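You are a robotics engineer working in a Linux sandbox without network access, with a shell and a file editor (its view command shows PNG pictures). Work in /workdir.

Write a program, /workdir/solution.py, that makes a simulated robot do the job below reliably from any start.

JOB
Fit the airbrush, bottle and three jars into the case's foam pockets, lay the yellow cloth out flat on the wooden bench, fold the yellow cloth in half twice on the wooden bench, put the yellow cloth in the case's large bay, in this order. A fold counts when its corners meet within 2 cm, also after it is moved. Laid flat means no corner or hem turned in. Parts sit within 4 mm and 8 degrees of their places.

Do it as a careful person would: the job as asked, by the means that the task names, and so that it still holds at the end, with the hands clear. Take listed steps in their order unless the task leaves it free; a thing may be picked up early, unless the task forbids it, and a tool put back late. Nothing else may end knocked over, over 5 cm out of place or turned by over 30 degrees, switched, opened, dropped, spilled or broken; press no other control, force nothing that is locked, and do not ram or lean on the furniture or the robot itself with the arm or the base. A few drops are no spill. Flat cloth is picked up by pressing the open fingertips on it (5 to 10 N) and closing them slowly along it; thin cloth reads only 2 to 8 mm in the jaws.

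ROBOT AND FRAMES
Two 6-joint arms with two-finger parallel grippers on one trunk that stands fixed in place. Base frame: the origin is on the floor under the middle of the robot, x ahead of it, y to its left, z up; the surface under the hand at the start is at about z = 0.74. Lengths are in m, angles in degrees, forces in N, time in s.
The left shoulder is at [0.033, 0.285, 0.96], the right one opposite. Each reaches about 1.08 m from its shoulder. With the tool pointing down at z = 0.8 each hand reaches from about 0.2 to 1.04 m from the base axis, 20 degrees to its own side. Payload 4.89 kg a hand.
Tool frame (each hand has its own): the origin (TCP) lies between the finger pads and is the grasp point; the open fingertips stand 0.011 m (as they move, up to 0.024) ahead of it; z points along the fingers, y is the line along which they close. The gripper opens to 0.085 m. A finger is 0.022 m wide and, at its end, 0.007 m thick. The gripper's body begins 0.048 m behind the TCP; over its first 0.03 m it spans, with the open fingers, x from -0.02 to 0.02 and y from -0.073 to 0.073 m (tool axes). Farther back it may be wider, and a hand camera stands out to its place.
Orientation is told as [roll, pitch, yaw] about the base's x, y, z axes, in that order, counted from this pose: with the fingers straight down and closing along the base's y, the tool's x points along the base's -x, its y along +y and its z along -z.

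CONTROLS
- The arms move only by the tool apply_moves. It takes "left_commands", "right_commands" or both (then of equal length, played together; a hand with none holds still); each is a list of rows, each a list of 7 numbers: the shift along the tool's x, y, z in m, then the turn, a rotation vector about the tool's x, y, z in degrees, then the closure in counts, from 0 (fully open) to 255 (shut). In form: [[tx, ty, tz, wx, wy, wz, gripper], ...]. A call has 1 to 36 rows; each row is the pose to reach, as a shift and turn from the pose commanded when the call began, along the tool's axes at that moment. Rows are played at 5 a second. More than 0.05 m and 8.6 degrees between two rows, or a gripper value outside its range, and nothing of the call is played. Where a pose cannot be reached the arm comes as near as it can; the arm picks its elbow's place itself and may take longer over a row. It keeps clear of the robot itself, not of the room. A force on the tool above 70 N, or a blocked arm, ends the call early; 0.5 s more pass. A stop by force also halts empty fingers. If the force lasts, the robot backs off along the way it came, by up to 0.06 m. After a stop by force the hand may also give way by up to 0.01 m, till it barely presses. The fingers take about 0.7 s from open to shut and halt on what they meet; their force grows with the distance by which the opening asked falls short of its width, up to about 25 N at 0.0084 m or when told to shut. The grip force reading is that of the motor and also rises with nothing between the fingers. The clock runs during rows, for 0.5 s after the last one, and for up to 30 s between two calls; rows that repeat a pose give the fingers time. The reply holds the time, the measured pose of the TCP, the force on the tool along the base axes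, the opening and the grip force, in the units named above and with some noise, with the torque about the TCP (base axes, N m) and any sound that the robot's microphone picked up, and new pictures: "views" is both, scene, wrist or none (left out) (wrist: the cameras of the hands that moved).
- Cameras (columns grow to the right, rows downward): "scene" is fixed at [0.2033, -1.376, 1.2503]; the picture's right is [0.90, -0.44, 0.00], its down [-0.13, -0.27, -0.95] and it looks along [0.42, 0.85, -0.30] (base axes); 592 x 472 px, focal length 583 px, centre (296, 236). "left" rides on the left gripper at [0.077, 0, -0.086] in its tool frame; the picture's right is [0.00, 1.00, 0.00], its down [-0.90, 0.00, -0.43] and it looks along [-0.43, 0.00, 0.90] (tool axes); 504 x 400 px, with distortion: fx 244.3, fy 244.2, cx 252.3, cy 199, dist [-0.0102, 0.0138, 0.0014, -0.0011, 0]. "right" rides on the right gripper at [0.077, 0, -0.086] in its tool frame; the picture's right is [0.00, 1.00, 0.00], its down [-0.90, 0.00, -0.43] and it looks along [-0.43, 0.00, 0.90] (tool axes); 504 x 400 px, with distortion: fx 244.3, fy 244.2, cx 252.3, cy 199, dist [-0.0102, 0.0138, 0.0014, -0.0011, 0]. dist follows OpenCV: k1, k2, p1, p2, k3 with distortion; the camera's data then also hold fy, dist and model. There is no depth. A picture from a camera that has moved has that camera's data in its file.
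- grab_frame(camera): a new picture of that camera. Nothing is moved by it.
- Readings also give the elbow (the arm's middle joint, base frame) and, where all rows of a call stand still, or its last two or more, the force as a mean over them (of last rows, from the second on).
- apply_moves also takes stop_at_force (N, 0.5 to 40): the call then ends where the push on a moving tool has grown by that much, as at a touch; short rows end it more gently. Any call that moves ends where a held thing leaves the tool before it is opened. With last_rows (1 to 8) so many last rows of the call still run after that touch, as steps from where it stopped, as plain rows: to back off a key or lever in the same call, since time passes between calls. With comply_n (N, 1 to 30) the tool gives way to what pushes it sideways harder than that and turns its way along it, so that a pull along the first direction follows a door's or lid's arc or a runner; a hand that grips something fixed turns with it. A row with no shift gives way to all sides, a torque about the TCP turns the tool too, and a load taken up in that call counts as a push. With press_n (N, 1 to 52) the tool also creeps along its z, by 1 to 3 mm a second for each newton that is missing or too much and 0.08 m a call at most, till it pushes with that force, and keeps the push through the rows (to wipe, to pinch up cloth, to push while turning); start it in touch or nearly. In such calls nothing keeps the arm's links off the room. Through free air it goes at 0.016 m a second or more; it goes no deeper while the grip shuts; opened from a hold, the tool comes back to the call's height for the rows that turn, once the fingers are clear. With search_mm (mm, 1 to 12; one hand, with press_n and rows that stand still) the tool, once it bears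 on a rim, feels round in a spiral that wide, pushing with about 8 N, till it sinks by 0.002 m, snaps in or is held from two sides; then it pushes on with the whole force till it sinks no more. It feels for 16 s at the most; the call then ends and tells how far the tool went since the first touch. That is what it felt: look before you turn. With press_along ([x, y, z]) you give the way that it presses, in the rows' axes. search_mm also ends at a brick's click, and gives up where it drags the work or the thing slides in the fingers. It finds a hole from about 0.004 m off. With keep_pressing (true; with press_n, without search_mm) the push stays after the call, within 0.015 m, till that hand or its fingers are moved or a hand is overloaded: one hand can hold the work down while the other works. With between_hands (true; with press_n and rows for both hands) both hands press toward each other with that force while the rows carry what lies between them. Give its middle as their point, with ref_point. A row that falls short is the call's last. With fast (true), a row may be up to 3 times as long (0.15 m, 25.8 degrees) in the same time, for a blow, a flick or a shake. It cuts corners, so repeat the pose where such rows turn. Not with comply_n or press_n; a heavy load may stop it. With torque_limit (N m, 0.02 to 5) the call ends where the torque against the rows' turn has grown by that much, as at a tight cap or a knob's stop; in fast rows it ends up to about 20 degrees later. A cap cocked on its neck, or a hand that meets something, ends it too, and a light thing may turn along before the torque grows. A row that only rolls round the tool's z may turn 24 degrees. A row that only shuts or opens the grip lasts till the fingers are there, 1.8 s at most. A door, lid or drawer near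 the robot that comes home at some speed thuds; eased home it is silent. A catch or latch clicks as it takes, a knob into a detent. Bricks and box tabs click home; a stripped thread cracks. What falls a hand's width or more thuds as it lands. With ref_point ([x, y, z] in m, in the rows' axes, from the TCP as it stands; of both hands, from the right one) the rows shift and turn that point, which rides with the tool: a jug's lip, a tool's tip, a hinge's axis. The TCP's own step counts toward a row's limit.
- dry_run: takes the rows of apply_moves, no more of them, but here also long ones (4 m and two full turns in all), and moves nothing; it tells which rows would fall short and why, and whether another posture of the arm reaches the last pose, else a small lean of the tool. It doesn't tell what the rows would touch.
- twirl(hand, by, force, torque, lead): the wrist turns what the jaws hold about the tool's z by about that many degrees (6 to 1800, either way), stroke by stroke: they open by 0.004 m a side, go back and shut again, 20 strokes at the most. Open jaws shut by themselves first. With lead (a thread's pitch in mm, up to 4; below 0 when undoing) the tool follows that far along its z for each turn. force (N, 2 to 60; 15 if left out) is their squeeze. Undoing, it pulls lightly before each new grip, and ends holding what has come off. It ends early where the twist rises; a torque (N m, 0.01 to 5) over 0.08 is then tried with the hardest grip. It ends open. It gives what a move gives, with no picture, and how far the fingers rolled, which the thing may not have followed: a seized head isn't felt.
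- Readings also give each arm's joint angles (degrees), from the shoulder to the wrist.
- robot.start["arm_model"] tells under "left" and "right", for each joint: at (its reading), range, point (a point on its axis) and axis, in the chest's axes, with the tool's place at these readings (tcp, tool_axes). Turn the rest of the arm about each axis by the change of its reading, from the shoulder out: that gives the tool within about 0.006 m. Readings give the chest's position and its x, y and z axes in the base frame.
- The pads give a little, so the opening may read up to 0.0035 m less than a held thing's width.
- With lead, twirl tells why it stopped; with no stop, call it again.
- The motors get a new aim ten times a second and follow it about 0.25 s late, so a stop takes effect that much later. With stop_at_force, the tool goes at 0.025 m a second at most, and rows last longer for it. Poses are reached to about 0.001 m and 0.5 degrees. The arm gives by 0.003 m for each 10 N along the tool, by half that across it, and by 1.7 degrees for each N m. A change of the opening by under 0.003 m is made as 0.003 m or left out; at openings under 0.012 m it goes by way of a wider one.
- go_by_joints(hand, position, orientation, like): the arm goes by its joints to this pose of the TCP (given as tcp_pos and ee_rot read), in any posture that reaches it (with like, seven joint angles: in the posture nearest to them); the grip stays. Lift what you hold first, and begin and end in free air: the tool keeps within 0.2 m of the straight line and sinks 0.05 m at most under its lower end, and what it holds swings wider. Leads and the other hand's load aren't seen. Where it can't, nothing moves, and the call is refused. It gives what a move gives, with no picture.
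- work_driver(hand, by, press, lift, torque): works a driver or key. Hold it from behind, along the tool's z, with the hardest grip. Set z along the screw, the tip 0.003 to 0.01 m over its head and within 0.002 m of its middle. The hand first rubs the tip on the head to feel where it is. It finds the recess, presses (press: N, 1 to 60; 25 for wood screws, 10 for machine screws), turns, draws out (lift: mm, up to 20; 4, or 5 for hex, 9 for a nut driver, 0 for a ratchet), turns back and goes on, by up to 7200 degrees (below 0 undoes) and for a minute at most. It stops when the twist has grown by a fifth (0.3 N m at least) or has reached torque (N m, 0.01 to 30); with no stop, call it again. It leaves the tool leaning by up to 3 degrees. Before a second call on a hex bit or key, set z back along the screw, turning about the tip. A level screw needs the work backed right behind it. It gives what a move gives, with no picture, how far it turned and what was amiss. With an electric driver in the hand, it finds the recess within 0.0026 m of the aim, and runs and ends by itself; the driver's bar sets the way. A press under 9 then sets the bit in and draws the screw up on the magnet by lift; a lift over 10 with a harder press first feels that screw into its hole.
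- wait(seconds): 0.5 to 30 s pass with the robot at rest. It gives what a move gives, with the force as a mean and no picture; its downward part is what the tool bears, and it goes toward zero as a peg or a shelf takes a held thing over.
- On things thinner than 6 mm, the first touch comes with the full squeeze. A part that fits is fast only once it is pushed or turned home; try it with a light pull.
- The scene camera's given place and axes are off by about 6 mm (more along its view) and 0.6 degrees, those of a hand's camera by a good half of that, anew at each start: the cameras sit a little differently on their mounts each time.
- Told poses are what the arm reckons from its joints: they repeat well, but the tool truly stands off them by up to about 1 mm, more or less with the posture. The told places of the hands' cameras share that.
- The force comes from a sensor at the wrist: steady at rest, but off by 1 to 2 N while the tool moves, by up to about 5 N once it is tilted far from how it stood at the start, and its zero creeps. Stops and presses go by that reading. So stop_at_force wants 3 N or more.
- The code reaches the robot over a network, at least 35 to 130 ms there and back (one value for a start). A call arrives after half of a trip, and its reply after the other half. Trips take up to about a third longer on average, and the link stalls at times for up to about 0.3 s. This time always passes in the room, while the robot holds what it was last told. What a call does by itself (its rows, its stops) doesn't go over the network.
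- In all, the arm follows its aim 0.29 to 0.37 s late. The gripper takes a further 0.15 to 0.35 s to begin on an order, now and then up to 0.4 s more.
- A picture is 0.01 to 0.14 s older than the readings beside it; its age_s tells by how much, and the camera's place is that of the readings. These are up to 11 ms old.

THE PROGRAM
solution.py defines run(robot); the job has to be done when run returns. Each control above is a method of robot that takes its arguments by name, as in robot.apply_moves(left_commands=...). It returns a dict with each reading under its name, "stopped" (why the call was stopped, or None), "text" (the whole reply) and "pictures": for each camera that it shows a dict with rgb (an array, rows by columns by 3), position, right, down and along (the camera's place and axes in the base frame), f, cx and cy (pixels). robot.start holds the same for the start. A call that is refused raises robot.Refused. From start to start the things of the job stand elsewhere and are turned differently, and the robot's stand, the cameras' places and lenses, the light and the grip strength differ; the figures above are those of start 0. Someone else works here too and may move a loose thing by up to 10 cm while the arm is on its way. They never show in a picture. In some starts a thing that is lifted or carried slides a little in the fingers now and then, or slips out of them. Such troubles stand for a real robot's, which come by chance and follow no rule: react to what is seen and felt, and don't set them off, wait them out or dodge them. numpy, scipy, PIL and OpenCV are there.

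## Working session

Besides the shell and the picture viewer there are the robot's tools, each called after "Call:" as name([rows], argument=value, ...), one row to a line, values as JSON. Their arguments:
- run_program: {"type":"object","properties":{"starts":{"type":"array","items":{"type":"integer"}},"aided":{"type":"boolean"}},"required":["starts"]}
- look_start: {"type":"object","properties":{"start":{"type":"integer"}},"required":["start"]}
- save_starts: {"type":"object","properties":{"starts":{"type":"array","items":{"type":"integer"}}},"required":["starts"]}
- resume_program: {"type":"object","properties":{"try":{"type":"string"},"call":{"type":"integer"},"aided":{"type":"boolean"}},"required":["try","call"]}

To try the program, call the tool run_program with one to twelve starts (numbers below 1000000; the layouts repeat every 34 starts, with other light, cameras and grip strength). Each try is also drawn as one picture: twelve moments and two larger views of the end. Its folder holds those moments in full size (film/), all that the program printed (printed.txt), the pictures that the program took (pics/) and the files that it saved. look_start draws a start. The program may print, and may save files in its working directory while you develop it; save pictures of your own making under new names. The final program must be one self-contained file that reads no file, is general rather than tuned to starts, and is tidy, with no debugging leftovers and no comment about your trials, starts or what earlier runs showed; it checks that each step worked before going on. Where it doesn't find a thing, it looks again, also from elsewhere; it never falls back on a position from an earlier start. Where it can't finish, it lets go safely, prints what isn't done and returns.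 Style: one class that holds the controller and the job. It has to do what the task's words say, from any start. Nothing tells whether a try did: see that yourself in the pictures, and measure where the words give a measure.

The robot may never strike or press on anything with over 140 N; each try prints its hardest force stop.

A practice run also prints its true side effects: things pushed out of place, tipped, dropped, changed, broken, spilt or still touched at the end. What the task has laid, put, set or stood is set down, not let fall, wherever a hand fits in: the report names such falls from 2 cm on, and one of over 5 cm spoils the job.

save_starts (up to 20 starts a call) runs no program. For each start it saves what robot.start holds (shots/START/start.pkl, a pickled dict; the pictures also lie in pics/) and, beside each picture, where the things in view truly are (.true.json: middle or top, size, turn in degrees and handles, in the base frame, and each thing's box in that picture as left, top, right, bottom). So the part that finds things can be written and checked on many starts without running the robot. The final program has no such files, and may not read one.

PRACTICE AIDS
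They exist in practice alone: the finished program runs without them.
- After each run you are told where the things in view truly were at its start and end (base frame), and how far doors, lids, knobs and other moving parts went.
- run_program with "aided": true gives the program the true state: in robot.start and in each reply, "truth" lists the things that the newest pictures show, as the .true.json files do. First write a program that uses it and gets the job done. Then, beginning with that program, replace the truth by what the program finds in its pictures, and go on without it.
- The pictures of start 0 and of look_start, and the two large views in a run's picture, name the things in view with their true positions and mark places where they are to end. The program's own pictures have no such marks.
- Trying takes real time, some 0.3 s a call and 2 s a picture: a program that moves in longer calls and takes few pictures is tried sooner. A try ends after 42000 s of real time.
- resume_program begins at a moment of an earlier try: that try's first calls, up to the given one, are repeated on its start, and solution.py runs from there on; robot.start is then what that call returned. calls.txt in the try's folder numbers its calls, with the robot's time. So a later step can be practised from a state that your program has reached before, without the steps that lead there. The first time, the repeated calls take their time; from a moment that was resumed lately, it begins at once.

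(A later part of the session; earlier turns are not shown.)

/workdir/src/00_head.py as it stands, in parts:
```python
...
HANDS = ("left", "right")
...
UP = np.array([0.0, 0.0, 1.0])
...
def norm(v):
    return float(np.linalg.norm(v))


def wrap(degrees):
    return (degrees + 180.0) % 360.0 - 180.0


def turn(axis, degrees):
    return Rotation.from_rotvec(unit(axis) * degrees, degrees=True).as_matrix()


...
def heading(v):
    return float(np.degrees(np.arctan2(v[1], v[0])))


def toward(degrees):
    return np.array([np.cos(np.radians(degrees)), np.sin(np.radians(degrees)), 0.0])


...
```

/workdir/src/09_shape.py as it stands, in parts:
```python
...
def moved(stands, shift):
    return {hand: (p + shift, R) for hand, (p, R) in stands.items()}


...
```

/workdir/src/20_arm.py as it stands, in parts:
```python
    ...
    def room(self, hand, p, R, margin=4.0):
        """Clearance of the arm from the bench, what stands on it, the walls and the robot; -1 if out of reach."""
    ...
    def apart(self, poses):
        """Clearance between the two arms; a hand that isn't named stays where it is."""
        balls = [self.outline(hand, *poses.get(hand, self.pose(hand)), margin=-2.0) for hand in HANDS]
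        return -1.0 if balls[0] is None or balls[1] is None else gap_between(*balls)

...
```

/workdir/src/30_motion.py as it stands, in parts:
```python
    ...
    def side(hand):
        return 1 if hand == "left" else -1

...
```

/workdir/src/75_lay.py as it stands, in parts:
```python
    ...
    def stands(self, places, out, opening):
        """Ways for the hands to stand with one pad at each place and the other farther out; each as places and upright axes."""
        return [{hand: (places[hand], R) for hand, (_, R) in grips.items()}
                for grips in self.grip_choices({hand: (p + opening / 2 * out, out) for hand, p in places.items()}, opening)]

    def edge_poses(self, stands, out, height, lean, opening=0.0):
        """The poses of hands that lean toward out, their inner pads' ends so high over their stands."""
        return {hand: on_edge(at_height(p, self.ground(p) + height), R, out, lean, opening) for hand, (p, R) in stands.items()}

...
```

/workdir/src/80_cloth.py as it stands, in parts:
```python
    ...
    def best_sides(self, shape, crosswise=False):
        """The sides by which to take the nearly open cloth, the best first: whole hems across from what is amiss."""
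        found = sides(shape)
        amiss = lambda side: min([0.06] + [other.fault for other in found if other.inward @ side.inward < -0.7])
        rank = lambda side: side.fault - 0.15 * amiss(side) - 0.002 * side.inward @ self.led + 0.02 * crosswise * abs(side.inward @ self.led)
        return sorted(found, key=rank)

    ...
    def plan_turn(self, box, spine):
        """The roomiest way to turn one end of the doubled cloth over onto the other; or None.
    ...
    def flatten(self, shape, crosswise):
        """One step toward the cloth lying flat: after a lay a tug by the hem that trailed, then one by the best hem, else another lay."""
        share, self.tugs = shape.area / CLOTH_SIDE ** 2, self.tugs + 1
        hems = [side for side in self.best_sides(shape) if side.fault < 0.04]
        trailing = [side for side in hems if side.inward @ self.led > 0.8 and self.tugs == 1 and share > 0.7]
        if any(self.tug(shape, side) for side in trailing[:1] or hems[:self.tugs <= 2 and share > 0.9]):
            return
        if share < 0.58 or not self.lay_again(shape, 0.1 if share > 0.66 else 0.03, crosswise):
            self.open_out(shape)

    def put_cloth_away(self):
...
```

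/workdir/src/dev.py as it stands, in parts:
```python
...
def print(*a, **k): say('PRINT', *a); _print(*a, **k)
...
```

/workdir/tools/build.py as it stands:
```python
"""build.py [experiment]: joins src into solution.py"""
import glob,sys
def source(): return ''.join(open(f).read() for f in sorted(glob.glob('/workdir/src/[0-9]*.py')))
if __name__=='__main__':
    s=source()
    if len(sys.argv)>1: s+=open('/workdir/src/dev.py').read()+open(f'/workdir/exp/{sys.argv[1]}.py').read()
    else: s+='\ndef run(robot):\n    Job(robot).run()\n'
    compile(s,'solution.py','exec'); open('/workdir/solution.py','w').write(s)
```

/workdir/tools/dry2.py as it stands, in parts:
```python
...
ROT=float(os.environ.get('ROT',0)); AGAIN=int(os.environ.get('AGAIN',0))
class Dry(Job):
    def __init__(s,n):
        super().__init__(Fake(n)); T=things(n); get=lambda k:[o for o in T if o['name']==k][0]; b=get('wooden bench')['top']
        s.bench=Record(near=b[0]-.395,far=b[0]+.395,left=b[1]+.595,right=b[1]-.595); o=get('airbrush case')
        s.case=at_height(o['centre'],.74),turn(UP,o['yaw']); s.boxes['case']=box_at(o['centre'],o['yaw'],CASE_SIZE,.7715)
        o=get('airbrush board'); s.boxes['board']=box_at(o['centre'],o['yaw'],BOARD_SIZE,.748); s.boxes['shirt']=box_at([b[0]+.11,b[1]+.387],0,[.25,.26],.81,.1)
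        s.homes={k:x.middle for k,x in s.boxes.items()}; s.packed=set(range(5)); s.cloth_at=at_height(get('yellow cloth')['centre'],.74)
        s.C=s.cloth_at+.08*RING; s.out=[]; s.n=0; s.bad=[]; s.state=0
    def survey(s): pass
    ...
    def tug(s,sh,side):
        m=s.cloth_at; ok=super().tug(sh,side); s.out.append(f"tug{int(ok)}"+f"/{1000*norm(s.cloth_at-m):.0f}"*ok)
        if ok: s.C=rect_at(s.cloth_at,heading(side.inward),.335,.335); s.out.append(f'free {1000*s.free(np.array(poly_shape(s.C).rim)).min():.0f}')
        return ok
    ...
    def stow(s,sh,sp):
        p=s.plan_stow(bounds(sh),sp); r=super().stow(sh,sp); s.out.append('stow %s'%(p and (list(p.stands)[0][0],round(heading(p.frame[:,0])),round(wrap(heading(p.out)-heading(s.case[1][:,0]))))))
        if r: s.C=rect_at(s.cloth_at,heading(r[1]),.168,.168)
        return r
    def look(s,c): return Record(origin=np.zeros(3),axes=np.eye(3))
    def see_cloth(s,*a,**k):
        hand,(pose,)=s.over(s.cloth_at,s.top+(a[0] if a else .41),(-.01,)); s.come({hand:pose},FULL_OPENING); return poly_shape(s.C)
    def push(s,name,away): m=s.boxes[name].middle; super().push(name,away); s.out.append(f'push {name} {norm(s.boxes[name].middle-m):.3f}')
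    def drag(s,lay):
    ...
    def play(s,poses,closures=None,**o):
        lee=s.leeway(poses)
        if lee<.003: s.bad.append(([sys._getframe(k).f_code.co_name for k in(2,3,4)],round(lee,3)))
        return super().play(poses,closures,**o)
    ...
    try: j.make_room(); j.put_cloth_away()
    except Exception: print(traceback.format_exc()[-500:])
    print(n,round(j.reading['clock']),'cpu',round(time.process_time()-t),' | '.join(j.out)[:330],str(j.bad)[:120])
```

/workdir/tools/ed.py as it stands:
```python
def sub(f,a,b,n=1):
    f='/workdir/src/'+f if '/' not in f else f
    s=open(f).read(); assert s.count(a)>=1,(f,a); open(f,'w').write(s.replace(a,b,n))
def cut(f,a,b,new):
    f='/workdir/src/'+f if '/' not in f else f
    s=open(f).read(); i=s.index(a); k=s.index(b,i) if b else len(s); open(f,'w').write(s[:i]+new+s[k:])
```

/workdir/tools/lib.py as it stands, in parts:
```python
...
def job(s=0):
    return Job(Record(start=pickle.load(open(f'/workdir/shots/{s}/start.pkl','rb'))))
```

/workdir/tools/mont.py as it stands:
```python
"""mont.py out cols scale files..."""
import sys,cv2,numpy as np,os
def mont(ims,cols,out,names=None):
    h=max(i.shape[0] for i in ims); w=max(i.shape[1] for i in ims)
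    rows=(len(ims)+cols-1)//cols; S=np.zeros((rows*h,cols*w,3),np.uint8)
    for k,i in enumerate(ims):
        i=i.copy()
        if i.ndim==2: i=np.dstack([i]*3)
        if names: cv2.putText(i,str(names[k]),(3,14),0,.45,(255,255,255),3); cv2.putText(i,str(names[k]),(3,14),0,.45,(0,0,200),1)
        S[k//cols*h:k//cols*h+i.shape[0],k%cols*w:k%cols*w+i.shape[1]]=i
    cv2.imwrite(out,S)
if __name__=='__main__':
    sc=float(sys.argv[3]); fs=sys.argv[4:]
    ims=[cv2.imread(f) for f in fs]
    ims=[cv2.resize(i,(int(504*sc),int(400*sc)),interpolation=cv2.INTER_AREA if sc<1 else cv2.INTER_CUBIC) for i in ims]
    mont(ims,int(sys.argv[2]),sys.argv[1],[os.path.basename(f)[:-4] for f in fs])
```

```bash
cd /workdir && cat > /tmp/e.py <<'E'
exec(open('/workdir/tools/ed.py').read())
f='/workdir/tools/dry2.py'
sub(f,"class Dry(","yellow=lambda v:np.ones(5000,bool)\nclass Dry(")
sub(f,"Record(origin=np.zeros(3),axes=np.eye(3))","Record(origin=np.zeros(3),axes=np.eye(3),seen=True)")
sub(f,"print(traceback.format_exc()[-500:])","print(' '.join(traceback.format_exc().split())[-200:])")
sub(f,"if lee<.003: s.bad.append(([sys._getframe(k).f_code.co_name for k in(2,3,4)],round(lee,3)))","n='/'.join(sys._getframe(k).f_code.co_name for k in(2,3,4))\n        if lee<.003 and 'push' not in n: s.bad.append((n,round(lee,3)))")
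sub(f,"s.out.append(f'push {name} {norm(s.boxes[name].middle-m):.3f}')","s.out.append('P'+name[0])")
E
python3 /tmp/e.py; cat > tools/dryall.sh <<'E'
#!/bin/bash
cd /workdir; (python3 tools/dry2.py 0 1 2 3 4 5 6 7 8 9 10 11 > /tmp/o1 2>&1 & python3 tools/dry2.py 12 13 14 15 16 17 18 19 20 21 22 23 > /tmp/o2 2>&1; wait); cat /tmp/o1 /tmp/o2 | cut -c1-300 | head -40
E
chmod +x tools/dryall.sh; tools/dryall.sh
```

```text
[1][:,0])))))) ~~~~~~~~~^^~~~~~~~~~~~~~~~~~~~~~~~~~~~~~~~~~~~~~~~~~~~~~~~~~~~~~~~~~~~~~~~~~~~~~~~~~~~~~~~~~~~~~~~~~~~~~~~~~~~~~~~~~~~~~~ TypeError: not all arguments converted during string formatting
0 239 cpu 14 Pb | open2:10/10 42 | spre2:-180/-62L 31 | tug1/96 | free 15 | fold2:-90/0 82 | turn -180 []
j.put_cloth_away() ~~~~~~~~~~~~~~~~^^ File "<string>", line 2218, in put_cloth_away File "<string>", line 2194, in flatten TypeError: slice indices must be integers or None or have an __index__ method
1 194 cpu 12 Pb | Pc | open2:150/-30 47 | spre2:0/82 13 | tug1/95 | free 10 | fold2:-90/0 81 | turn None [('move/take_tip/find_diagonal', -0.004)]
[1][:,0])))))) ~~~~~~~~~^^~~~~~~~~~~~~~~~~~~~~~~~~~~~~~~~~~~~~~~~~~~~~~~~~~~~~~~~~~~~~~~~~~~~~~~~~~~~~~~~~~~~~~~~~~~~~~~~~~~~~~~~~~~~~~~ TypeError: not all arguments converted during string formatting
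2 275 cpu 16 Pb | open2:0/0 63 | spre2:-180/-52 26 | tug0 | spre2:-10/-10 33 | tug1/95 | free 25 | fold2:-90/10 82 | turn -180 [('move/find_tip/find_diagonal', -1.0)]
[1][:,0])))))) ~~~~~~~~~^^~~~~~~~~~~~~~~~~~~~~~~~~~~~~~~~~~~~~~~~~~~~~~~~~~~~~~~~~~~~~~~~~~~~~~~~~~~~~~~~~~~~~~~~~~~~~~~~~~~~~~~~~~~~~~~ TypeError: not all arguments converted during string formatting
3 238 cpu 14 Pb | open2:-10/-10 42 | spre2:170/-52L 18 | tug1/95 | free 21 | fold2:90/10 57 | turn -180 []
[1][:,0])))))) ~~~~~~~~~^^~~~~~~~~~~~~~~~~~~~~~~~~~~~~~~~~~~~~~~~~~~~~~~~~~~~~~~~~~~~~~~~~~~~~~~~~~~~~~~~~~~~~~~~~~~~~~~~~~~~~~~~~~~~~~~ TypeError: not all arguments converted during string formatting
4 223 cpu 13 open2:-10/-10 47 | spre2:-180/-42L 32 | tug1/95 | free 33 | fold2:-90/0 82 | turn -180 []
j.put_cloth_away() ~~~~~~~~~~~~~~~~^^ File "<string>", line 2218, in put_cloth_away File "<string>", line 2194, in flatten TypeError: slice indices must be integers or None or have an __index__ method
5 162 cpu 28 Pb | Pc | open2:-180/0 42 | spre2:-20/32 6 | tug1/96 | free 7 []
j.put_cloth_away() ~~~~~~~~~~~~~~~~^^ File "<string>", line 2218, in put_cloth_away File "<string>", line 2194, in flatten TypeError: slice indices must be integers or None or have an __index__ method
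6 132 cpu 25 open2:0/0 41 | spre2:-180/-52L 15 | tug1/96 | free 10 [('move/rise/come', -1.0)]
j.put_cloth_away() ~~~~~~~~~~~~~~~~^^ File "<string>", line 2218, in put_cloth_away File "<string>", line 2194, in flatten TypeError: slice indices must be integers or None or have an __index__ method
7 149 cpu 28 Pb | open2:-180/0L 42 | spre2:-10/42 3 | tug1/96 | free 3 []
: File "/workdir/tools/dry2.py", line 54, in <module> try: j.make_room(); j.put_cloth_away() ~~~~~~~~~~~~~~~~^^ File "<string>", line 2222, in put_cloth_away Trouble: the cloth isn't folded in the bay
8 1398 cpu 111 Pb | Pc | open2:-10/-10 58 | spre2:-180/-42 -11 | tug0 | spre2:-20/-20 10 | tug0 | spre2:-20/-0 10 | tug0 | spre2:-20/-0 10 | tug0 | spre2:-20/-0 10 | tug0 | spre2:-20/-0 10 | tug0 | spre2:-20/-0 10 | tug0 | spre2:-20/-0 10 | tug0 | spre2:-20/-0 10 | tug0 | spre2:-20/-0 10 | tug0 | sp
[1][:,0])))))) ~~~~~~~~~^^~~~~~~~~~~~~~~~~~~~~~~~~~~~~~~~~~~~~~~~~~~~~~~~~~~~~~~~~~~~~~~~~~~~~~~~~~~~~~~~~~~~~~~~~~~~~~~~~~~~~~~~~~~~~~~ TypeError: not all arguments converted during string formatting
9 258 cpu 15 Pb | Pc | open2:150/-30 41 | spre2:0/82 11 | tug1/95 | free 9 | fold2:-90/0 77 | turn -180 []
j.put_cloth_away() ~~~~~~~~~~~~~~~~^^ File "<string>", line 2218, in put_cloth_away File "<string>", line 2194, in flatten TypeError: slice indices must be integers or None or have an __index__ method
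10 146 cpu 24 Pb | open2:0/0 40 | spre2:-180/-52L 1 | tug1/97 | free 8 [('move/rise/come', -1.0)]
[1][:,0])))))) ~~~~~~~~~^^~~~~~~~~~~~~~~~~~~~~~~~~~~~~~~~~~~~~~~~~~~~~~~~~~~~~~~~~~~~~~~~~~~~~~~~~~~~~~~~~~~~~~~~~~~~~~~~~~~~~~~~~~~~~~~ TypeError: not all arguments converted during string formatting
11 251 cpu 13 Pb | Pc | open2:0/0 45 | spre2:170/42L 19 | tug1/95 | free 11 | fold2:90/-80 55 | turn -180 []
[1][:,0])))))) ~~~~~~~~~^^~~~~~~~~~~~~~~~~~~~~~~~~~~~~~~~~~~~~~~~~~~~~~~~~~~~~~~~~~~~~~~~~~~~~~~~~~~~~~~~~~~~~~~~~~~~~~~~~~~~~~~~~~~~~~~ TypeError: not all arguments converted during string formatting
12 224 cpu 16 open2:0/0 46 | spre2:-180/-52L 15 | tug1/95 | free 50 | fold2:90/90 27 | turn -180 []
j.put_cloth_away() ~~~~~~~~~~~~~~~~^^ File "<string>", line 2218, in put_cloth_away File "<string>", line 2194, in flatten TypeError: slice indices must be integers or None or have an __index__ method
13 132 cpu 26 open2:0/0 55 | spre2:-180/-52L 41 | tug1/96 | free 52 [('move/rise/come', -1.0)]
[1][:,0])))))) ~~~~~~~~~^^~~~~~~~~~~~~~~~~~~~~~~~~~~~~~~~~~~~~~~~~~~~~~~~~~~~~~~~~~~~~~~~~~~~~~~~~~~~~~~~~~~~~~~~~~~~~~~~~~~~~~~~~~~~~~~ TypeError: not all arguments converted during string formatting
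14 236 cpu 14 Pb | open2:-10/-10 37 | spre2:-180/-42 16 | tug1/97 | free 8 | fold2:-90/0 79 | turn -180 []
[1][:,0])))))) ~~~~~~~~~^^~~~~~~~~~~~~~~~~~~~~~~~~~~~~~~~~~~~~~~~~~~~~~~~~~~~~~~~~~~~~~~~~~~~~~~~~~~~~~~~~~~~~~~~~~~~~~~~~~~~~~~~~~~~~~~ TypeError: not all arguments converted during string formatting
15 225 cpu 14 open2:-10/-10 57 | spre2:-180/-42 44 | tug1/95 | free 39 | fold2:90/0 50 | turn -180 []
j.put_cloth_away() ~~~~~~~~~~~~~~~~^^ File "<string>", line 2218, in put_cloth_away File "<string>", line 2194, in flatten TypeError: slice indices must be integers or None or have an __index__ method
16 146 cpu 27 Pb | open2:0/0 40 | spre2:-180/-52L 3 | tug1/97 | free 7 []
[1][:,0])))))) ~~~~~~~~~^^~~~~~~~~~~~~~~~~~~~~~~~~~~~~~~~~~~~~~~~~~~~~~~~~~~~~~~~~~~~~~~~~~~~~~~~~~~~~~~~~~~~~~~~~~~~~~~~~~~~~~~~~~~~~~~ TypeError: not all arguments converted during string formatting
17 225 cpu 13 open2:-10/-10 41 | spre2:-180/-42L 28 | tug1/95 | free 25 | fold2:90/0 52 | turn -180 []
j.put_cloth_away() ~~~~~~~~~~~~~~~~^^ File "<string>", line 2218, in put_cloth_away File "<string>", line 2194, in flatten TypeError: slice indices must be integers or None or have an __index__ method
18 163 cpu 28 Pb | Pc | open2:0/0 41 | spre2:-180/-52L 22 | tug1/95 | free 18 [('release/open_out/flatten', 0.002), ('move/rise/come', -1.0)]
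[1][:,0])))))) ~~~~~~~~~^^~~~~~~~~~~~~~~~~~~~~~~~~~~~~~~~~~~~~~~~~~~~~~~~~~~~~~~~~~~~~~~~~~~~~~~~~~~~~~~~~~~~~~~~~~~~~~~~~~~~~~~~~~~~~~~ TypeError: not all arguments converted during string formatting
19 225 cpu 13 open2:-180/0 41 | spre2:0/52 27 | tug1/95 | free 22 | fold2:-90/0 78 | turn -180 []
```

```bash
cd /workdir && cat > /tmp/e.py <<'E'
exec(open('/workdir/tools/ed.py').read())
f='/workdir/tools/dry2.py'
sub(f,"'stow %s'%(p and (list(p.stands)[0][0],round(heading(p.frame[:,0])),round(wrap(heading(p.out)-heading(s.case[1][:,0])))))","'stow '+str(p and (list(p.stands)[0][0],round(heading(p.frame[:,0])),round(wrap(heading(p.out)-heading(s.case[1][:,0])))))")
cut('80_cloth.py','''        hems = [side for side in self.best_sides(shape) if side.fault < 0.04]''','''        if share < 0.58''','''        hems = [side for side in self.best_sides(shape) if side.fault < 0.04]
        trailing = [side for side in hems if side.inward @ self.led > 0.8]
        if trailing and self.tugs == 1 and share > 0.7 and self.tug(shape, trailing[0]):
            return
        if hems and self.tugs <= 2 and share > 0.9 and self.tug(shape, hems[0]):
            return
''')
E
python3 /tmp/e.py; cat > /tmp/c.py <<'E'
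exec(open('/workdir/tools/lib.py').read())
j=job(0); j.bench=Record(near=.2,far=1.3,left=.7,right=-.7); j.case=np.array([.5,-3,.74]),np.eye(3)
import time; t=time.time()
for yaw in (90,0):
    print('spine',yaw)
    for y in (.3,.2,.1,0,-.1):
        row=''
        for x in np.arange(.4,.81,.04):
            p=j.plan_turn(Record(middle=np.array([x,y,0]),axes=turn(UP,yaw),size=np.array([.167,.335])),toward(yaw)); row+='%5s'%(round(heading(p.way)) if p else '-')
        print('%5.1f'%y,row)
print(time.time()-t)
E
python3 /tmp/c.py
```

```text
spine 90
  0.3     -    -    -    -    -    -    -    -    -    -    -
  0.2     -    -    0    -    -    -    -    -    -    -    -
  0.1     -    0    0    0    0  180  180    -    -    -    -
  0.0     -    0    0    0  180  180  180  180    -    -    -
 -0.1     -    0    0    0    0  180  180    -    -    -    -
spine 0
  0.3     -    -    -    -    -    -    -    -    -    -    -
  0.2     -    -    -    -    -    -    -    -    -    -    -
  0.1     -    -    -    -    -    -    -    -    -    -    -
  0.0     -    -    -    -    -    -    -    -    -    -    -
 -0.1     -    -    -    -    -    -    -    -    -    -    -
11.902042865753174
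```

```bash
cd /workdir && cat > /tmp/c.py <<'E'
exec(open('/workdir/tools/lib.py').read())
j=job(0); j.bench=Record(near=.2,far=1.3,left=.7,right=-.7); j.case=np.array([.5,-3,.74]),np.eye(3)
print({h:(round(a.side,3),round(a.wrist,3),round(a.hand,3),a.upper,a.fore) for h,a in j.arms.items()})
def show(mid,a,sp=.117,lean=25):
    a=toward(a); b=np.cross(UP,a); b*=np.sign(b[1]+1e-9-.5*b[0])
    for sg in (1,-1):
        st=j.stands({'left':mid-.131*a+sg*sp/2*b,'right':mid-.131*a-sg*sp/2*b},-a,.044)
        for s in st[:1]:
            arc=[j.edge_poses(moved(s,.127*(1-np.cos(t))*a),a,.011+.6*.127*np.sin(t),np.interp(t,[0,np.pi],[-12,lean])) for t in np.linspace(0,np.pi,7)]
            arc=[moved(arc[0],.1*UP),arc[0],arc[3],arc[-1],moved(arc[-1],.025*a+.1*UP)]
            print(mid[:2],round(heading(a)),sg,'apart',[round(1000*j.apart(p)) for p in arc],*[(h[0],[round(1000*j.room(h,*p[h],margin=2)) for p in arc]) for h in HANDS])
        if not st and sg==1: print(mid[:2],round(heading(a)),sg,'no stands')
for m in ((.56,.2),(.44,.2),(.4,0),(.68,.1),(.5,.3)):
    for a in (0,180): show(np.array([*m,0]),a)
for m in ((.5,0),(.6,.1)):
    for a in (90,-90,45,-45,135,-135): show(np.array([*m,0]),a)
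E
python3 /tmp/c.py
```

```text
{'left': (-0.134, np.float64(0.1), 0.242, np.float64(0.4250501437526511), np.float64(0.39201812061838465)), 'right': (0.134, np.float64(0.1), 0.242, np.float64(0.42494508057646524), np.float64(0.3920182776283068))}
[0.56 0.2 ] 0 1 apart [21, 21, 21, -1000, -1000] ('l', [115, 44, 137, 40, 140]) ('r', [147, 56, 137, -1000, -1000])
[0.56 0.2 ] 180 1 apart [21, 21, 21, 21, 21] ('l', [156, 56, 137, 3, 55]) ('r', [156, 56, 137, 39, 112])
[0.44 0.2 ] 0 1 apart [21, 21, 21, 21, 21] ('l', [42, -1000, 137, 40, 140]) ('r', [50, 42, 137, 40, 140])
[0.44 0.2 ] 180 1 apart [21, 21, 21, -1000, -1000] ('l', [156, 56, 125, -1000, -1000]) ('r', [156, 56, 133, 17, 18])
[0.4 0. ] 0 1 no stands
[0.4 0. ] 180 1 apart [21, 21, 21, 21, 21] ('l', [156, 56, 132, -17, -20]) ('r', [156, 56, 132, -17, -20])
[0.68 0.1 ] 0 1 apart [21, 21, 21, -1000, -1000] ('l', [156, 56, 137, 40, -1000]) ('r', [156, 56, 137, -1000, -1000])
[0.68 0.1 ] 180 1 apart [-1000, -1000, 21, 21, 21] ('l', [156, 56, 137, 40, 102]) ('r', [-1000, -1000, 137, 40, 117])
[0.5 0.3] 0 1 apart [18, 18, 21, -1000, -1000] ('l', [48, -1000, 137, 40, 140]) ('r', [110, 50, 137, -1000, -1000])
[0.5 0.3] 180 1 apart [-1000, 21, 21, -1000, -1000] ('l', [156, 56, 127, -1000, -1000]) ('r', [-1000, 56, 137, 19, 69])
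[0.5 0. ] 90 1 no stands
[0.5 0. ] -90 1 no stands
[0.5 0. ] 45 1 apart [8, 8, 17, 21, 21] ('l', [90, 56, 137, 40, 140]) ('r', [138, 56, 137, 40, 140])
[0.5 0. ] -45 1 apart [8, 8, 17, 21, 21] ('l', [138, 56, 137, 40, 140]) ('r', [90, 56, 137, 40, 140])
[0.5 0. ] 135 1 apart [21, 21, 15, 6, 4] ('l', [156, 56, 137, 40, 101]) ('r', [156, 56, 137, 40, 60])
[0.5 0. ] -135 1 apart [21, 21, 15, 6, 4] ('l', [156, 56, 137, 40, 60]) ('r', [156, 56, 137, 40, 101])
[0.6 0.1] 90 1 no stands
[0.6 0.1] -90 1 no stands
[0.6 0.1] 45 1 apart [15, 15, 20, -1000, -1000] ('l', [156, 56, 137, 40, 140]) ('r', [156, 56, 137, -1000, -1000])
[0.6 0.1] -45 1 no stands
[0.6 0.1] 135 1 apart [11, 11, 3, -14, -19] ('l', [156, 56, 137, 40, 123]) ('r', [156, 56, 137, 40, 140])
[0.6 0.1] -135 1 apart [-1000, -1000, 19, 14, 13] ('l', [156, 56, 137, 40, 139]) ('r', [-1000, -1000, 137, 40, 140])
```

```bash
cd /workdir && wc -l src/* && cat src/80_cloth* 
```

```text
   150 src/00_head.py
    41 src/05_camera.py
   105 src/06_colour.py
    81 src/07_edges.py
   109 src/08_things.py
   224 src/09_parts.py
   153 src/09_shape.py
    27 src/10_class.py
    98 src/20_arm.py
   161 src/30_motion.py
   109 src/40_look.py
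   323 src/50_pack.py
    61 src/60_space.py
   132 src/70_air.py
   185 src/75_lay.py
   285 src/80_cloth.py
   155 src/dev.py
  2399 total
    # ------------------------------------------------------------------ laying the cloth out flat

    def bite(self, shape):
        """Takes the cloth by a lobe of it and lifts it; gives the hand."""
        inner = shape.inner[::37]
        depth = np.linalg.norm(inner[:, None] - shape.rim[::5], axis=2).min(axis=1)
        merit = np.linalg.norm(inner - shape.middle, axis=1) - 3 * np.maximum(0.028 - depth, 0) + np.minimum(self.free(inner, 0.02), 0.06)
        for point in self.bitten[-3:] + [tip.p for tip in tips(shape) if roughness(tip) < 0.012]:
            merit -= 0.08 * (np.linalg.norm(inner - point, axis=1) < 0.05)
        order = np.argsort(-merit)
        for uneven, p in [*itertools.product((0.001, 0.009), inner[order[:40:2]]), *itertools.product((0.009,), inner[order[40::2]])]:
            for hand in sorted(HANDS, key=lambda hand: abs(norm(p - self.arms[hand].base) - 0.6)):
                for grips in self.grip_choices({hand: (p, np.cross(UP, unit(p - shape.middle)))}, 0.06, uneven):
                    self.bitten.append(p)
                    if not self.pinch(grips, 0.06, 7):
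                        raise Trouble("the jaws missed the cloth")
                    self.move({hand: [self.within_arms({hand: lifted(grips[hand], 0.26)})[hand]]})
                    return hand
        raise Trouble("the cloth is out of reach")

    def open_out(self, shape):
        """Lays the crumpled cloth down as a triangle, keeps one end in hand, and spreads it by that end and a free corner."""
        self.find_diagonal(self.bite(shape))
        grips = {hand: self.pose(hand) for hand in HANDS}
        outline = rim_of([(0.02, 0.235), (0.02, -0.235), (-0.25, -0.05), (-0.25, 0.05)])
        lay = self.plan_lay([(grips, 0), (grips, 180)], outline, 0.22, final=False)
        if lay is None:
            raise Trouble("there is no room to lay the cloth down")
        self.drag(lay)
        apex = lay.end - 0.22 * toward(lay.out)
        hand = min(HANDS, key=lambda hand: abs(norm((apex - self.arms[hand].base)[:2]) - 0.6))
        self.holding = OTHER[hand]
        self.release([hand], toward(lay.out))
        held = Record(p=at_height(self.pose(self.holding)[0], 0))
        for _ in range(3):
            self.cloth_at = (2 * apex + self.pose(hand)[0]) / 3
            shape = self.see_cloth(0.33, looks=1)
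            corners = [tip for tip in tips(shape) if 0.21 < norm(tip.p - held.p) < 0.355 and tip.angle > 55]
            if not any(self.spread({hand: tip, self.holding: held}, shape, 0.29) for tip in sorted(corners, key=roughness)):
                break
            if not self.holding:
                return
        raise Trouble("no free corner of the cloth was to be had")

    def best_sides(self, shape, crosswise=False):
        """The sides by which to take the nearly open cloth, the best first: whole hems across from what is amiss."""
        found = sides(shape)
        amiss = lambda side: min([0.06] + [other.fault for other in found if other.inward @ side.inward < -0.7])
        rank = lambda side: side.fault - 0.15 * amiss(side) - 0.002 * side.inward @ self.led + 0.02 * crosswise * abs(side.inward @ self.led)
        return sorted(found, key=rank)

    @staticmethod
    def shared_out(ends):
        """The ways to share two places out between the hands."""
        return [dict(zip(HANDS, pair)) for pair in sorted((ends, ends[::-1]), key=lambda pair: pair[1].p[1] - pair[0].p[1])
                if unit(pair[0].p - pair[1].p)[1] > -0.3]

    def lay_again(self, shape, fault, crosswise):
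        """Spreads the nearly open cloth anew, by a side with no more than some fault; False where none is fit for that."""
        return any(self.spread(corners, shape, 0.27) for side in self.best_sides(shape, crosswise) if side.fault < fault
                   for corners in self.shared_out(side.ends))

    def tug(self, shape, side):
        """Slides the cloth along by one hem, so that pleats and what is tucked under roll out; False where there is no room."""
        line, hem = np.cross(UP, side.inward), (side.middle, turn(UP, heading(-side.inward)))
        on_hem = lambda tip: tip.p + 0.007 * side.inward + 0.036 * line * np.sign(line @ (side.middle - tip.p))
        square, goals = oblong(CLOTH_SIDE, CLOTH_SIDE, CLOTH_SIDE), []
        for pull, drift, swing in itertools.product((0.1, 0.08, 0.06), (0, 0.012, -0.012, 0.024, -0.024), (0, 4, -4, 8, -8)):
            p, R = placed(hem, (np.array([pull, drift, 0]), turn(UP, swing)))
            gap = self.free(p + square @ R.T).min()
            if gap > -0.02:
                goals.append((min(gap, 0.012) + 0.2 * pull - 0.1 * abs(drift) - 4e-4 * abs(swing), p, R))
        choices = [grips for corners in self.shared_out(side.ends)
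                   for grips in self.grip_choices({hand: (on_hem(tip), line) for hand, tip in corners.items()}, 0.04)]
        for (_, *goal), grips in itertools.product(sorted(goals, key=lambda entry: -entry[0]), choices[:2]):
            shifts = {hand: placed(goal, relative(hem, grip))[0] - grip[0] for hand, grip in grips.items()}
            ends = {hand: (p + shifts[hand], R) for hand, (p, R) in grips.items()}
            if self.free(np.array([p for p, _ in ends.values()])).min() > 0.014 and self.leeway(per_hand([ends, moved(ends, 0.1 * UP)])) > 0.004:
                self.touch_down(grips, 0.04, 5)
                self.rub(shifts, (0.04, 0.04), 5, 8)
                self.cloth_at = at_height(placed(goal, ([-CLOTH_SIDE / 2, 0, 0], np.eye(3)))[0], self.top)
                return True
        return False

    def spread(self, corners, shape, depth):
        """Lifts the cloth by two neighbouring corners and lays it out trailing; False where the hands have no room for that."""
        line = unit(corners["left"].p - corners["right"].p)
        inward = np.cross(UP, line) * np.sign(np.cross(UP, line) @ (shape.middle - corners["left"].p))
        places = {}
        for hand in self.idle():
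            along, across = sorted((turn(UP, way) @ -corners[hand].out for way in (45, -45)), key=lambda side: side @ inward)
            places[hand] = corners[hand].p + SIDE_IN * along + (HEM_IN + PINCH / 2) * across, across
        choices = [{**{hand: self.pose(hand) for hand in HANDS}, **grips} for grips in self.grip_choices(places, PINCH)[:2]]
        holds = [({hand: squared(pose, line) for hand, pose in grips.items()}, heading(-inward)) for grips in choices]
        lay = self.plan_spread(holds, depth)
        if lay is None or lay.gap < -0.025:
            return False
        grips = choices[[hold is lay.grips for hold, _ in holds].index(True)]
        if not self.pinch({hand: grips[hand] for hand in places}, PINCH):
            self.unpinch(list(places))
            return True
        self.holding = None
        start = {hand: way[0] for hand, way in self.drag_way(lay).items()}
        onward = ((start["left"][0] + start["right"][0] - grips["left"][0] - grips["right"][0]) / 2 + 0.14 * inward) / 2
        steps = [self.within_arms({hand: (at_height(p + shift, self.top + z), R) for hand, (p, R) in lay.grips.items()})
                 for shift, z in ((0.08 * inward, 0.17), (onward, depth + 0.03))]
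        self.through(steps, speed=0.17)
        self.carry_to(start)
        if len(places) == 1 or norm(corners["left"].p - corners["right"].p) < CLOTH_SIDE - 0.005:
            self.stretch()
        lay.hold = {hand: (unit(p) * (self.span() - 0.0005) / 2, R) for hand, (p, R) in lay.hold.items()}
        self.drag(lay)
        self.led, self.tugs = toward(lay.out), 0
        self.smooth_out(self.led)
        self.cloth_at = lay.end - 0.075 * self.led
        return True

    # ------------------------------------------------------------------ folding and stowing

    def fold_holds(self, shape):
        """Ways to pinch the flat cloth at both ends of a middle line, each with the heading in which to lay it then.

        The half that comes to lie on top creeps forward in laying, so the line is set back by a little."""
        box, holds = bounds(shape), []
        for across in (*box.axes.T[:2], *-box.axes.T[:2]):
            line, half = nearest_side(box, np.cross(UP, across))
            ends = [Record(p=halfway(shape, box.middle + way * (half - FOLD_IN) * line, across) - 0.002 * across) for way in (1, -1)]
            for pair in self.shared_out(ends):
                choices = self.grip_choices({hand: (end.p, across) for hand, end in pair.items()}, PINCH)
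                holds += [(grips, heading(across)) for grips in choices[:1]]
        return holds

    def fold_once(self, shape, spines):
        """Lifts the flat cloth by its middle line and lays it down doubled.

        Like the next two steps, it gives the sides on which the cloth's folds then lie, or None where there is no room."""
        depth = (CLOTH_SIDE - PINCH) / 2
        doubled = lambda lay: Record(middle=lay.end + (CLOTH_SIDE / 4 - depth) * toward(lay.out), axes=turn(UP, lay.out), size=CLOTH_SIDE / np.array([2, 1]))
        lay = self.plan_lay(self.fold_holds(shape), oblong(depth, CLOTH_SIDE / 2, CLOTH_SIDE + 0.04), depth, slide=0.06, height=0.031, course=90,
                            suits=lambda lay: self.plan_turn(doubled(lay), toward(lay.out)))
        if lay is None:
            return None
        if not self.pinch(lay.grips, PINCH):
            self.unpinch(HANDS)
            return spines
        self.through([moved(lay.grips, (depth + 0.03) * UP)], speed=0.12)
        self.drag(lay)
        self.release(HANDS, toward(lay.out))
        return [toward(lay.out)]

    def plan_turn(self, box, spine):
        """The roomiest way to turn one end of the doubled cloth over onto the other; or None.

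        The end is laid a little short, since it creeps forward when the folded cloth is picked up."""
        (spine, half_width), found = nearest_side(box, spine), []
        for side, insets in itertools.product((1, -1), itertools.permutations([(0.01, 0.02), (0.127, 0.148)])):
            way, half = nearest_side(box, side * np.cross(UP, spine))
            places = lambda ahead, k: {hand: box.middle + ahead * way + (half_width - inset[k]) * spine for hand, inset in zip(HANDS, insets)}
            gaps = [self.free(np.array([*places(end * (half + 0.018), 0).values()])).min() for end in (-1, 1)]
            radius = half - TWO_LAYERS.inset - 0.004
            for stands in self.stands(places(TWO_LAYERS.inset - half, 0), -way, TWO_LAYERS.opening)[:1]:
                arc = [self.edge_poses(moved(stands, radius * (1 - np.cos(t)) * way), way, 0.011 + 0.6 * radius * np.sin(t),
                                       np.interp(t, [0, np.pi], [-TWO_LAYERS.lean, LAYING_LEAN])) for t in np.linspace(0, np.pi, 7)]
                room = self.leeway(per_hand([moved(arc[0], 0.1 * UP), *arc, moved(arc[-1], 0.025 * way + 0.1 * UP)]))
                if room > 0.003 and gaps[0] > 0:
                    ironing = {hand: (p, stands[hand][1]) for hand, p in places(half - 0.056, 1).items()}
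                    found.append((min(room, 0.015) + min(gaps[1], 0.01), Record(stands=stands, way=way, arc=arc[1:], ironing=ironing)))
        return max(found, key=lambda entry: entry[0], default=(0, None))[1]

    def fold_again(self, shape, spines):
        """Scoops up one end of the doubled cloth, turns it over onto the other, and strokes it flat."""
        plan = self.plan_turn(bounds(shape), spines[0])
        if plan is None:
            return None
        if not self.scoop(plan.stands, -plan.way, TWO_LAYERS):
            self.unscoop(plan.stands, -plan.way, TWO_LAYERS)
            return spines
        self.through(plan.arc, speed=0.13)
        self.release(HANDS, plan.way, 0.05)
        self.iron(plan.ironing, plan.way, TWO_LAYERS)
        self.cloth_at = self.cloth_at + CLOTH_SIDE / 4 * plan.way
        return spines + [-plan.way]

    def plan_stow(self, box, spines):
        """The way to take the folded cloth by its hems and lay it trailing into the bay that turns it least; or None."""
        (way, half), (aside, half_width) = (nearest_side(box, -spine) for spine in spines[::-1])
        pin, depth = (half - FOUR_LAYERS.inset) * way + (half_width - 0.05) * aside, 2 * half - FOUR_LAYERS.inset
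        bay = self.case[0] + self.case[1] @ BAY_MIDDLE
        line = np.linspace(box.middle, bay, 20)
        high = max(thing.top for thing in self.boxes.values() if outside(thing, line).min() < 0.14) - self.top + depth + 0.04
        up = [(-0.3 * depth, 0.7 * depth), (-0.7 * depth, depth), (-0.7 * depth, high)]
        down = [(-depth - 0.035, high, 0), (-depth - 0.035, depth + 0.03, 0), (-depth - 0.03, depth + 0.012, 0), (-depth, depth - 0.02, 0),
                (-0.02, 0.024, LAYING_LEAN), (0.0, 0.014, LAYING_LEAN)]
        found = []
        for hand, quarter in itertools.product(HANDS, range(4)):
            swing = wrap(heading(self.case[1][:, 0]) + 90 * quarter - heading(way))
            frame = turn(UP, swing)
            end, out = bay + frame @ (pin + 0.014 * way - 0.005 * aside), frame @ way
            for stands in self.stands({hand: box.middle + pin}, way, FOUR_LAYERS.opening):
                peel = [self.edge_poses(moved(stands, x * way), way, z, 0) for x, z in up]
                lay = [{hand: on_edge(end + x * out + z * UP, frame @ stands[hand][1], out, lean)} for x, z, lean in down]
                room = self.leeway(per_hand([self.others_parked(step) for step in [*peel, *lay, moved(lay[-1], 0.025 * out + 0.1 * UP)]]))
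                if room > 0.003:
                    found.append((abs(swing) + 200 * (quarter % 2) - 2000 * min(room, 0.012),
                                  Record(stands=stands, way=way, peel=peel, lay=lay, out=out, frame=frame)))
        return min(found, key=lambda entry: entry[0], default=(0, None))[1]

    def stow(self, shape, spines):
        """Scoops the folded cloth up and lays it into the bay."""
        if not self.check_case(self.close_up(self.case[0], self.top + 0.2)):
            self.cloth_at = None
            raise Trouble("the case isn't where it was")
        plan = self.plan_stow(bounds(shape), spines)
        if plan is None:
            return None
        if not self.scoop(plan.stands, plan.way, FOUR_LAYERS):
            self.unscoop(plan.stands, plan.way, FOUR_LAYERS)
            return spines
        self.through(plan.peel, speed=0.12)
        self.keep_hold(plan.stands)
        self.through(plan.lay[:2], speed=0.13, turn_speed=30)
        self.cloth_at = self.case[0] + self.case[1] @ BAY_MIDDLE
        self.through(plan.lay[2:], speed=0.11)
        self.release(plan.stands, plan.out, 0.05)
        return [plan.frame @ spine for spine in spines]

    def in_bay(self, shape):
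        return bool(np.all(np.abs(((shape.rim - self.case[0]) @ self.case[1] - BAY_MIDDLE)[:, :2]) < np.array(BAY_SIZE) / 2 + 0.008))

    def flatten(self, shape, crosswise):
        """One step toward the cloth lying flat: after a lay a tug by the hem that trailed, then one by the best hem, else another lay."""
        share, self.tugs = shape.area / CLOTH_SIDE ** 2, self.tugs + 1
        hems = [side for side in self.best_sides(shape) if side.fault < 0.04]
        trailing = [side for side in hems if side.inward @ self.led > 0.8]
        if trailing and self.tugs == 1 and share > 0.7 and self.tug(shape, trailing[0]):
            return
        if hems and self.tugs <= 2 and share > 0.9 and self.tug(shape, hems[0]):
            return
        if share < 0.58 or not self.lay_again(shape, 0.1 if share > 0.66 else 0.03, crosswise):
            self.open_out(shape)

    def put_cloth_away(self):
        """Takes the cloth on, step by step, from whatever state it is seen in."""
        spines = []
        for step in range(CLOTH_STEPS):
            try:
                if self.cloth_at is None:
                    self.survey()
                    self.note_packed()
                    if self.cloth_at is None:
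                        break
                shape = self.see_cloth(0.3 if len(spines) == 2 else 0.41)
                slack, after = 1 + 0.06 * max(step - STRICT_STEPS, 0), None
                if neat(shape, len(spines), slack):
                    if len(spines) == 2 and self.in_bay(shape):
                        return
                    if spines or self.free(shape.rim).min() > -0.008 * slack ** 2:
                        after = (self.fold_once, self.fold_again, self.stow)[len(spines)](shape, spines)
                spines = after or []
                if after is None:
                    self.flatten(shape, crosswise=step > 8)
            except Trouble as trouble:
                print("trying again:", trouble)
                self.put_down()
        raise Trouble("the cloth isn't folded in the bay")

    def check_all(self):
        """Looks whether the parts are still in their pockets, and fits in again what isn't."""
        self.boxes = {name: box for name, box in self.boxes.items() if name not in self.packed}
        if not self.check_pockets(range(len(PLACES))):
            self.pack()

    def run(self):
        steps = [("finding the way round", self.calibrate), ("fitting the parts into their pockets", self.pack),
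                 ("making room on the bench", self.make_room), ("laying out, folding and stowing the cloth", self.put_cloth_away),
                 ("the last check of the pockets", self.check_all)]
        try:
            while steps:
                steps[0][1]()
                steps.pop(0)
        except (Trouble, self.robot.Refused) as trouble:
            print(f"stopped, since {trouble}; not done:", ", ".join(name for name, _ in steps))
        self.put_down()
        self.travel(self.others_parked({}), brisk=True)
```

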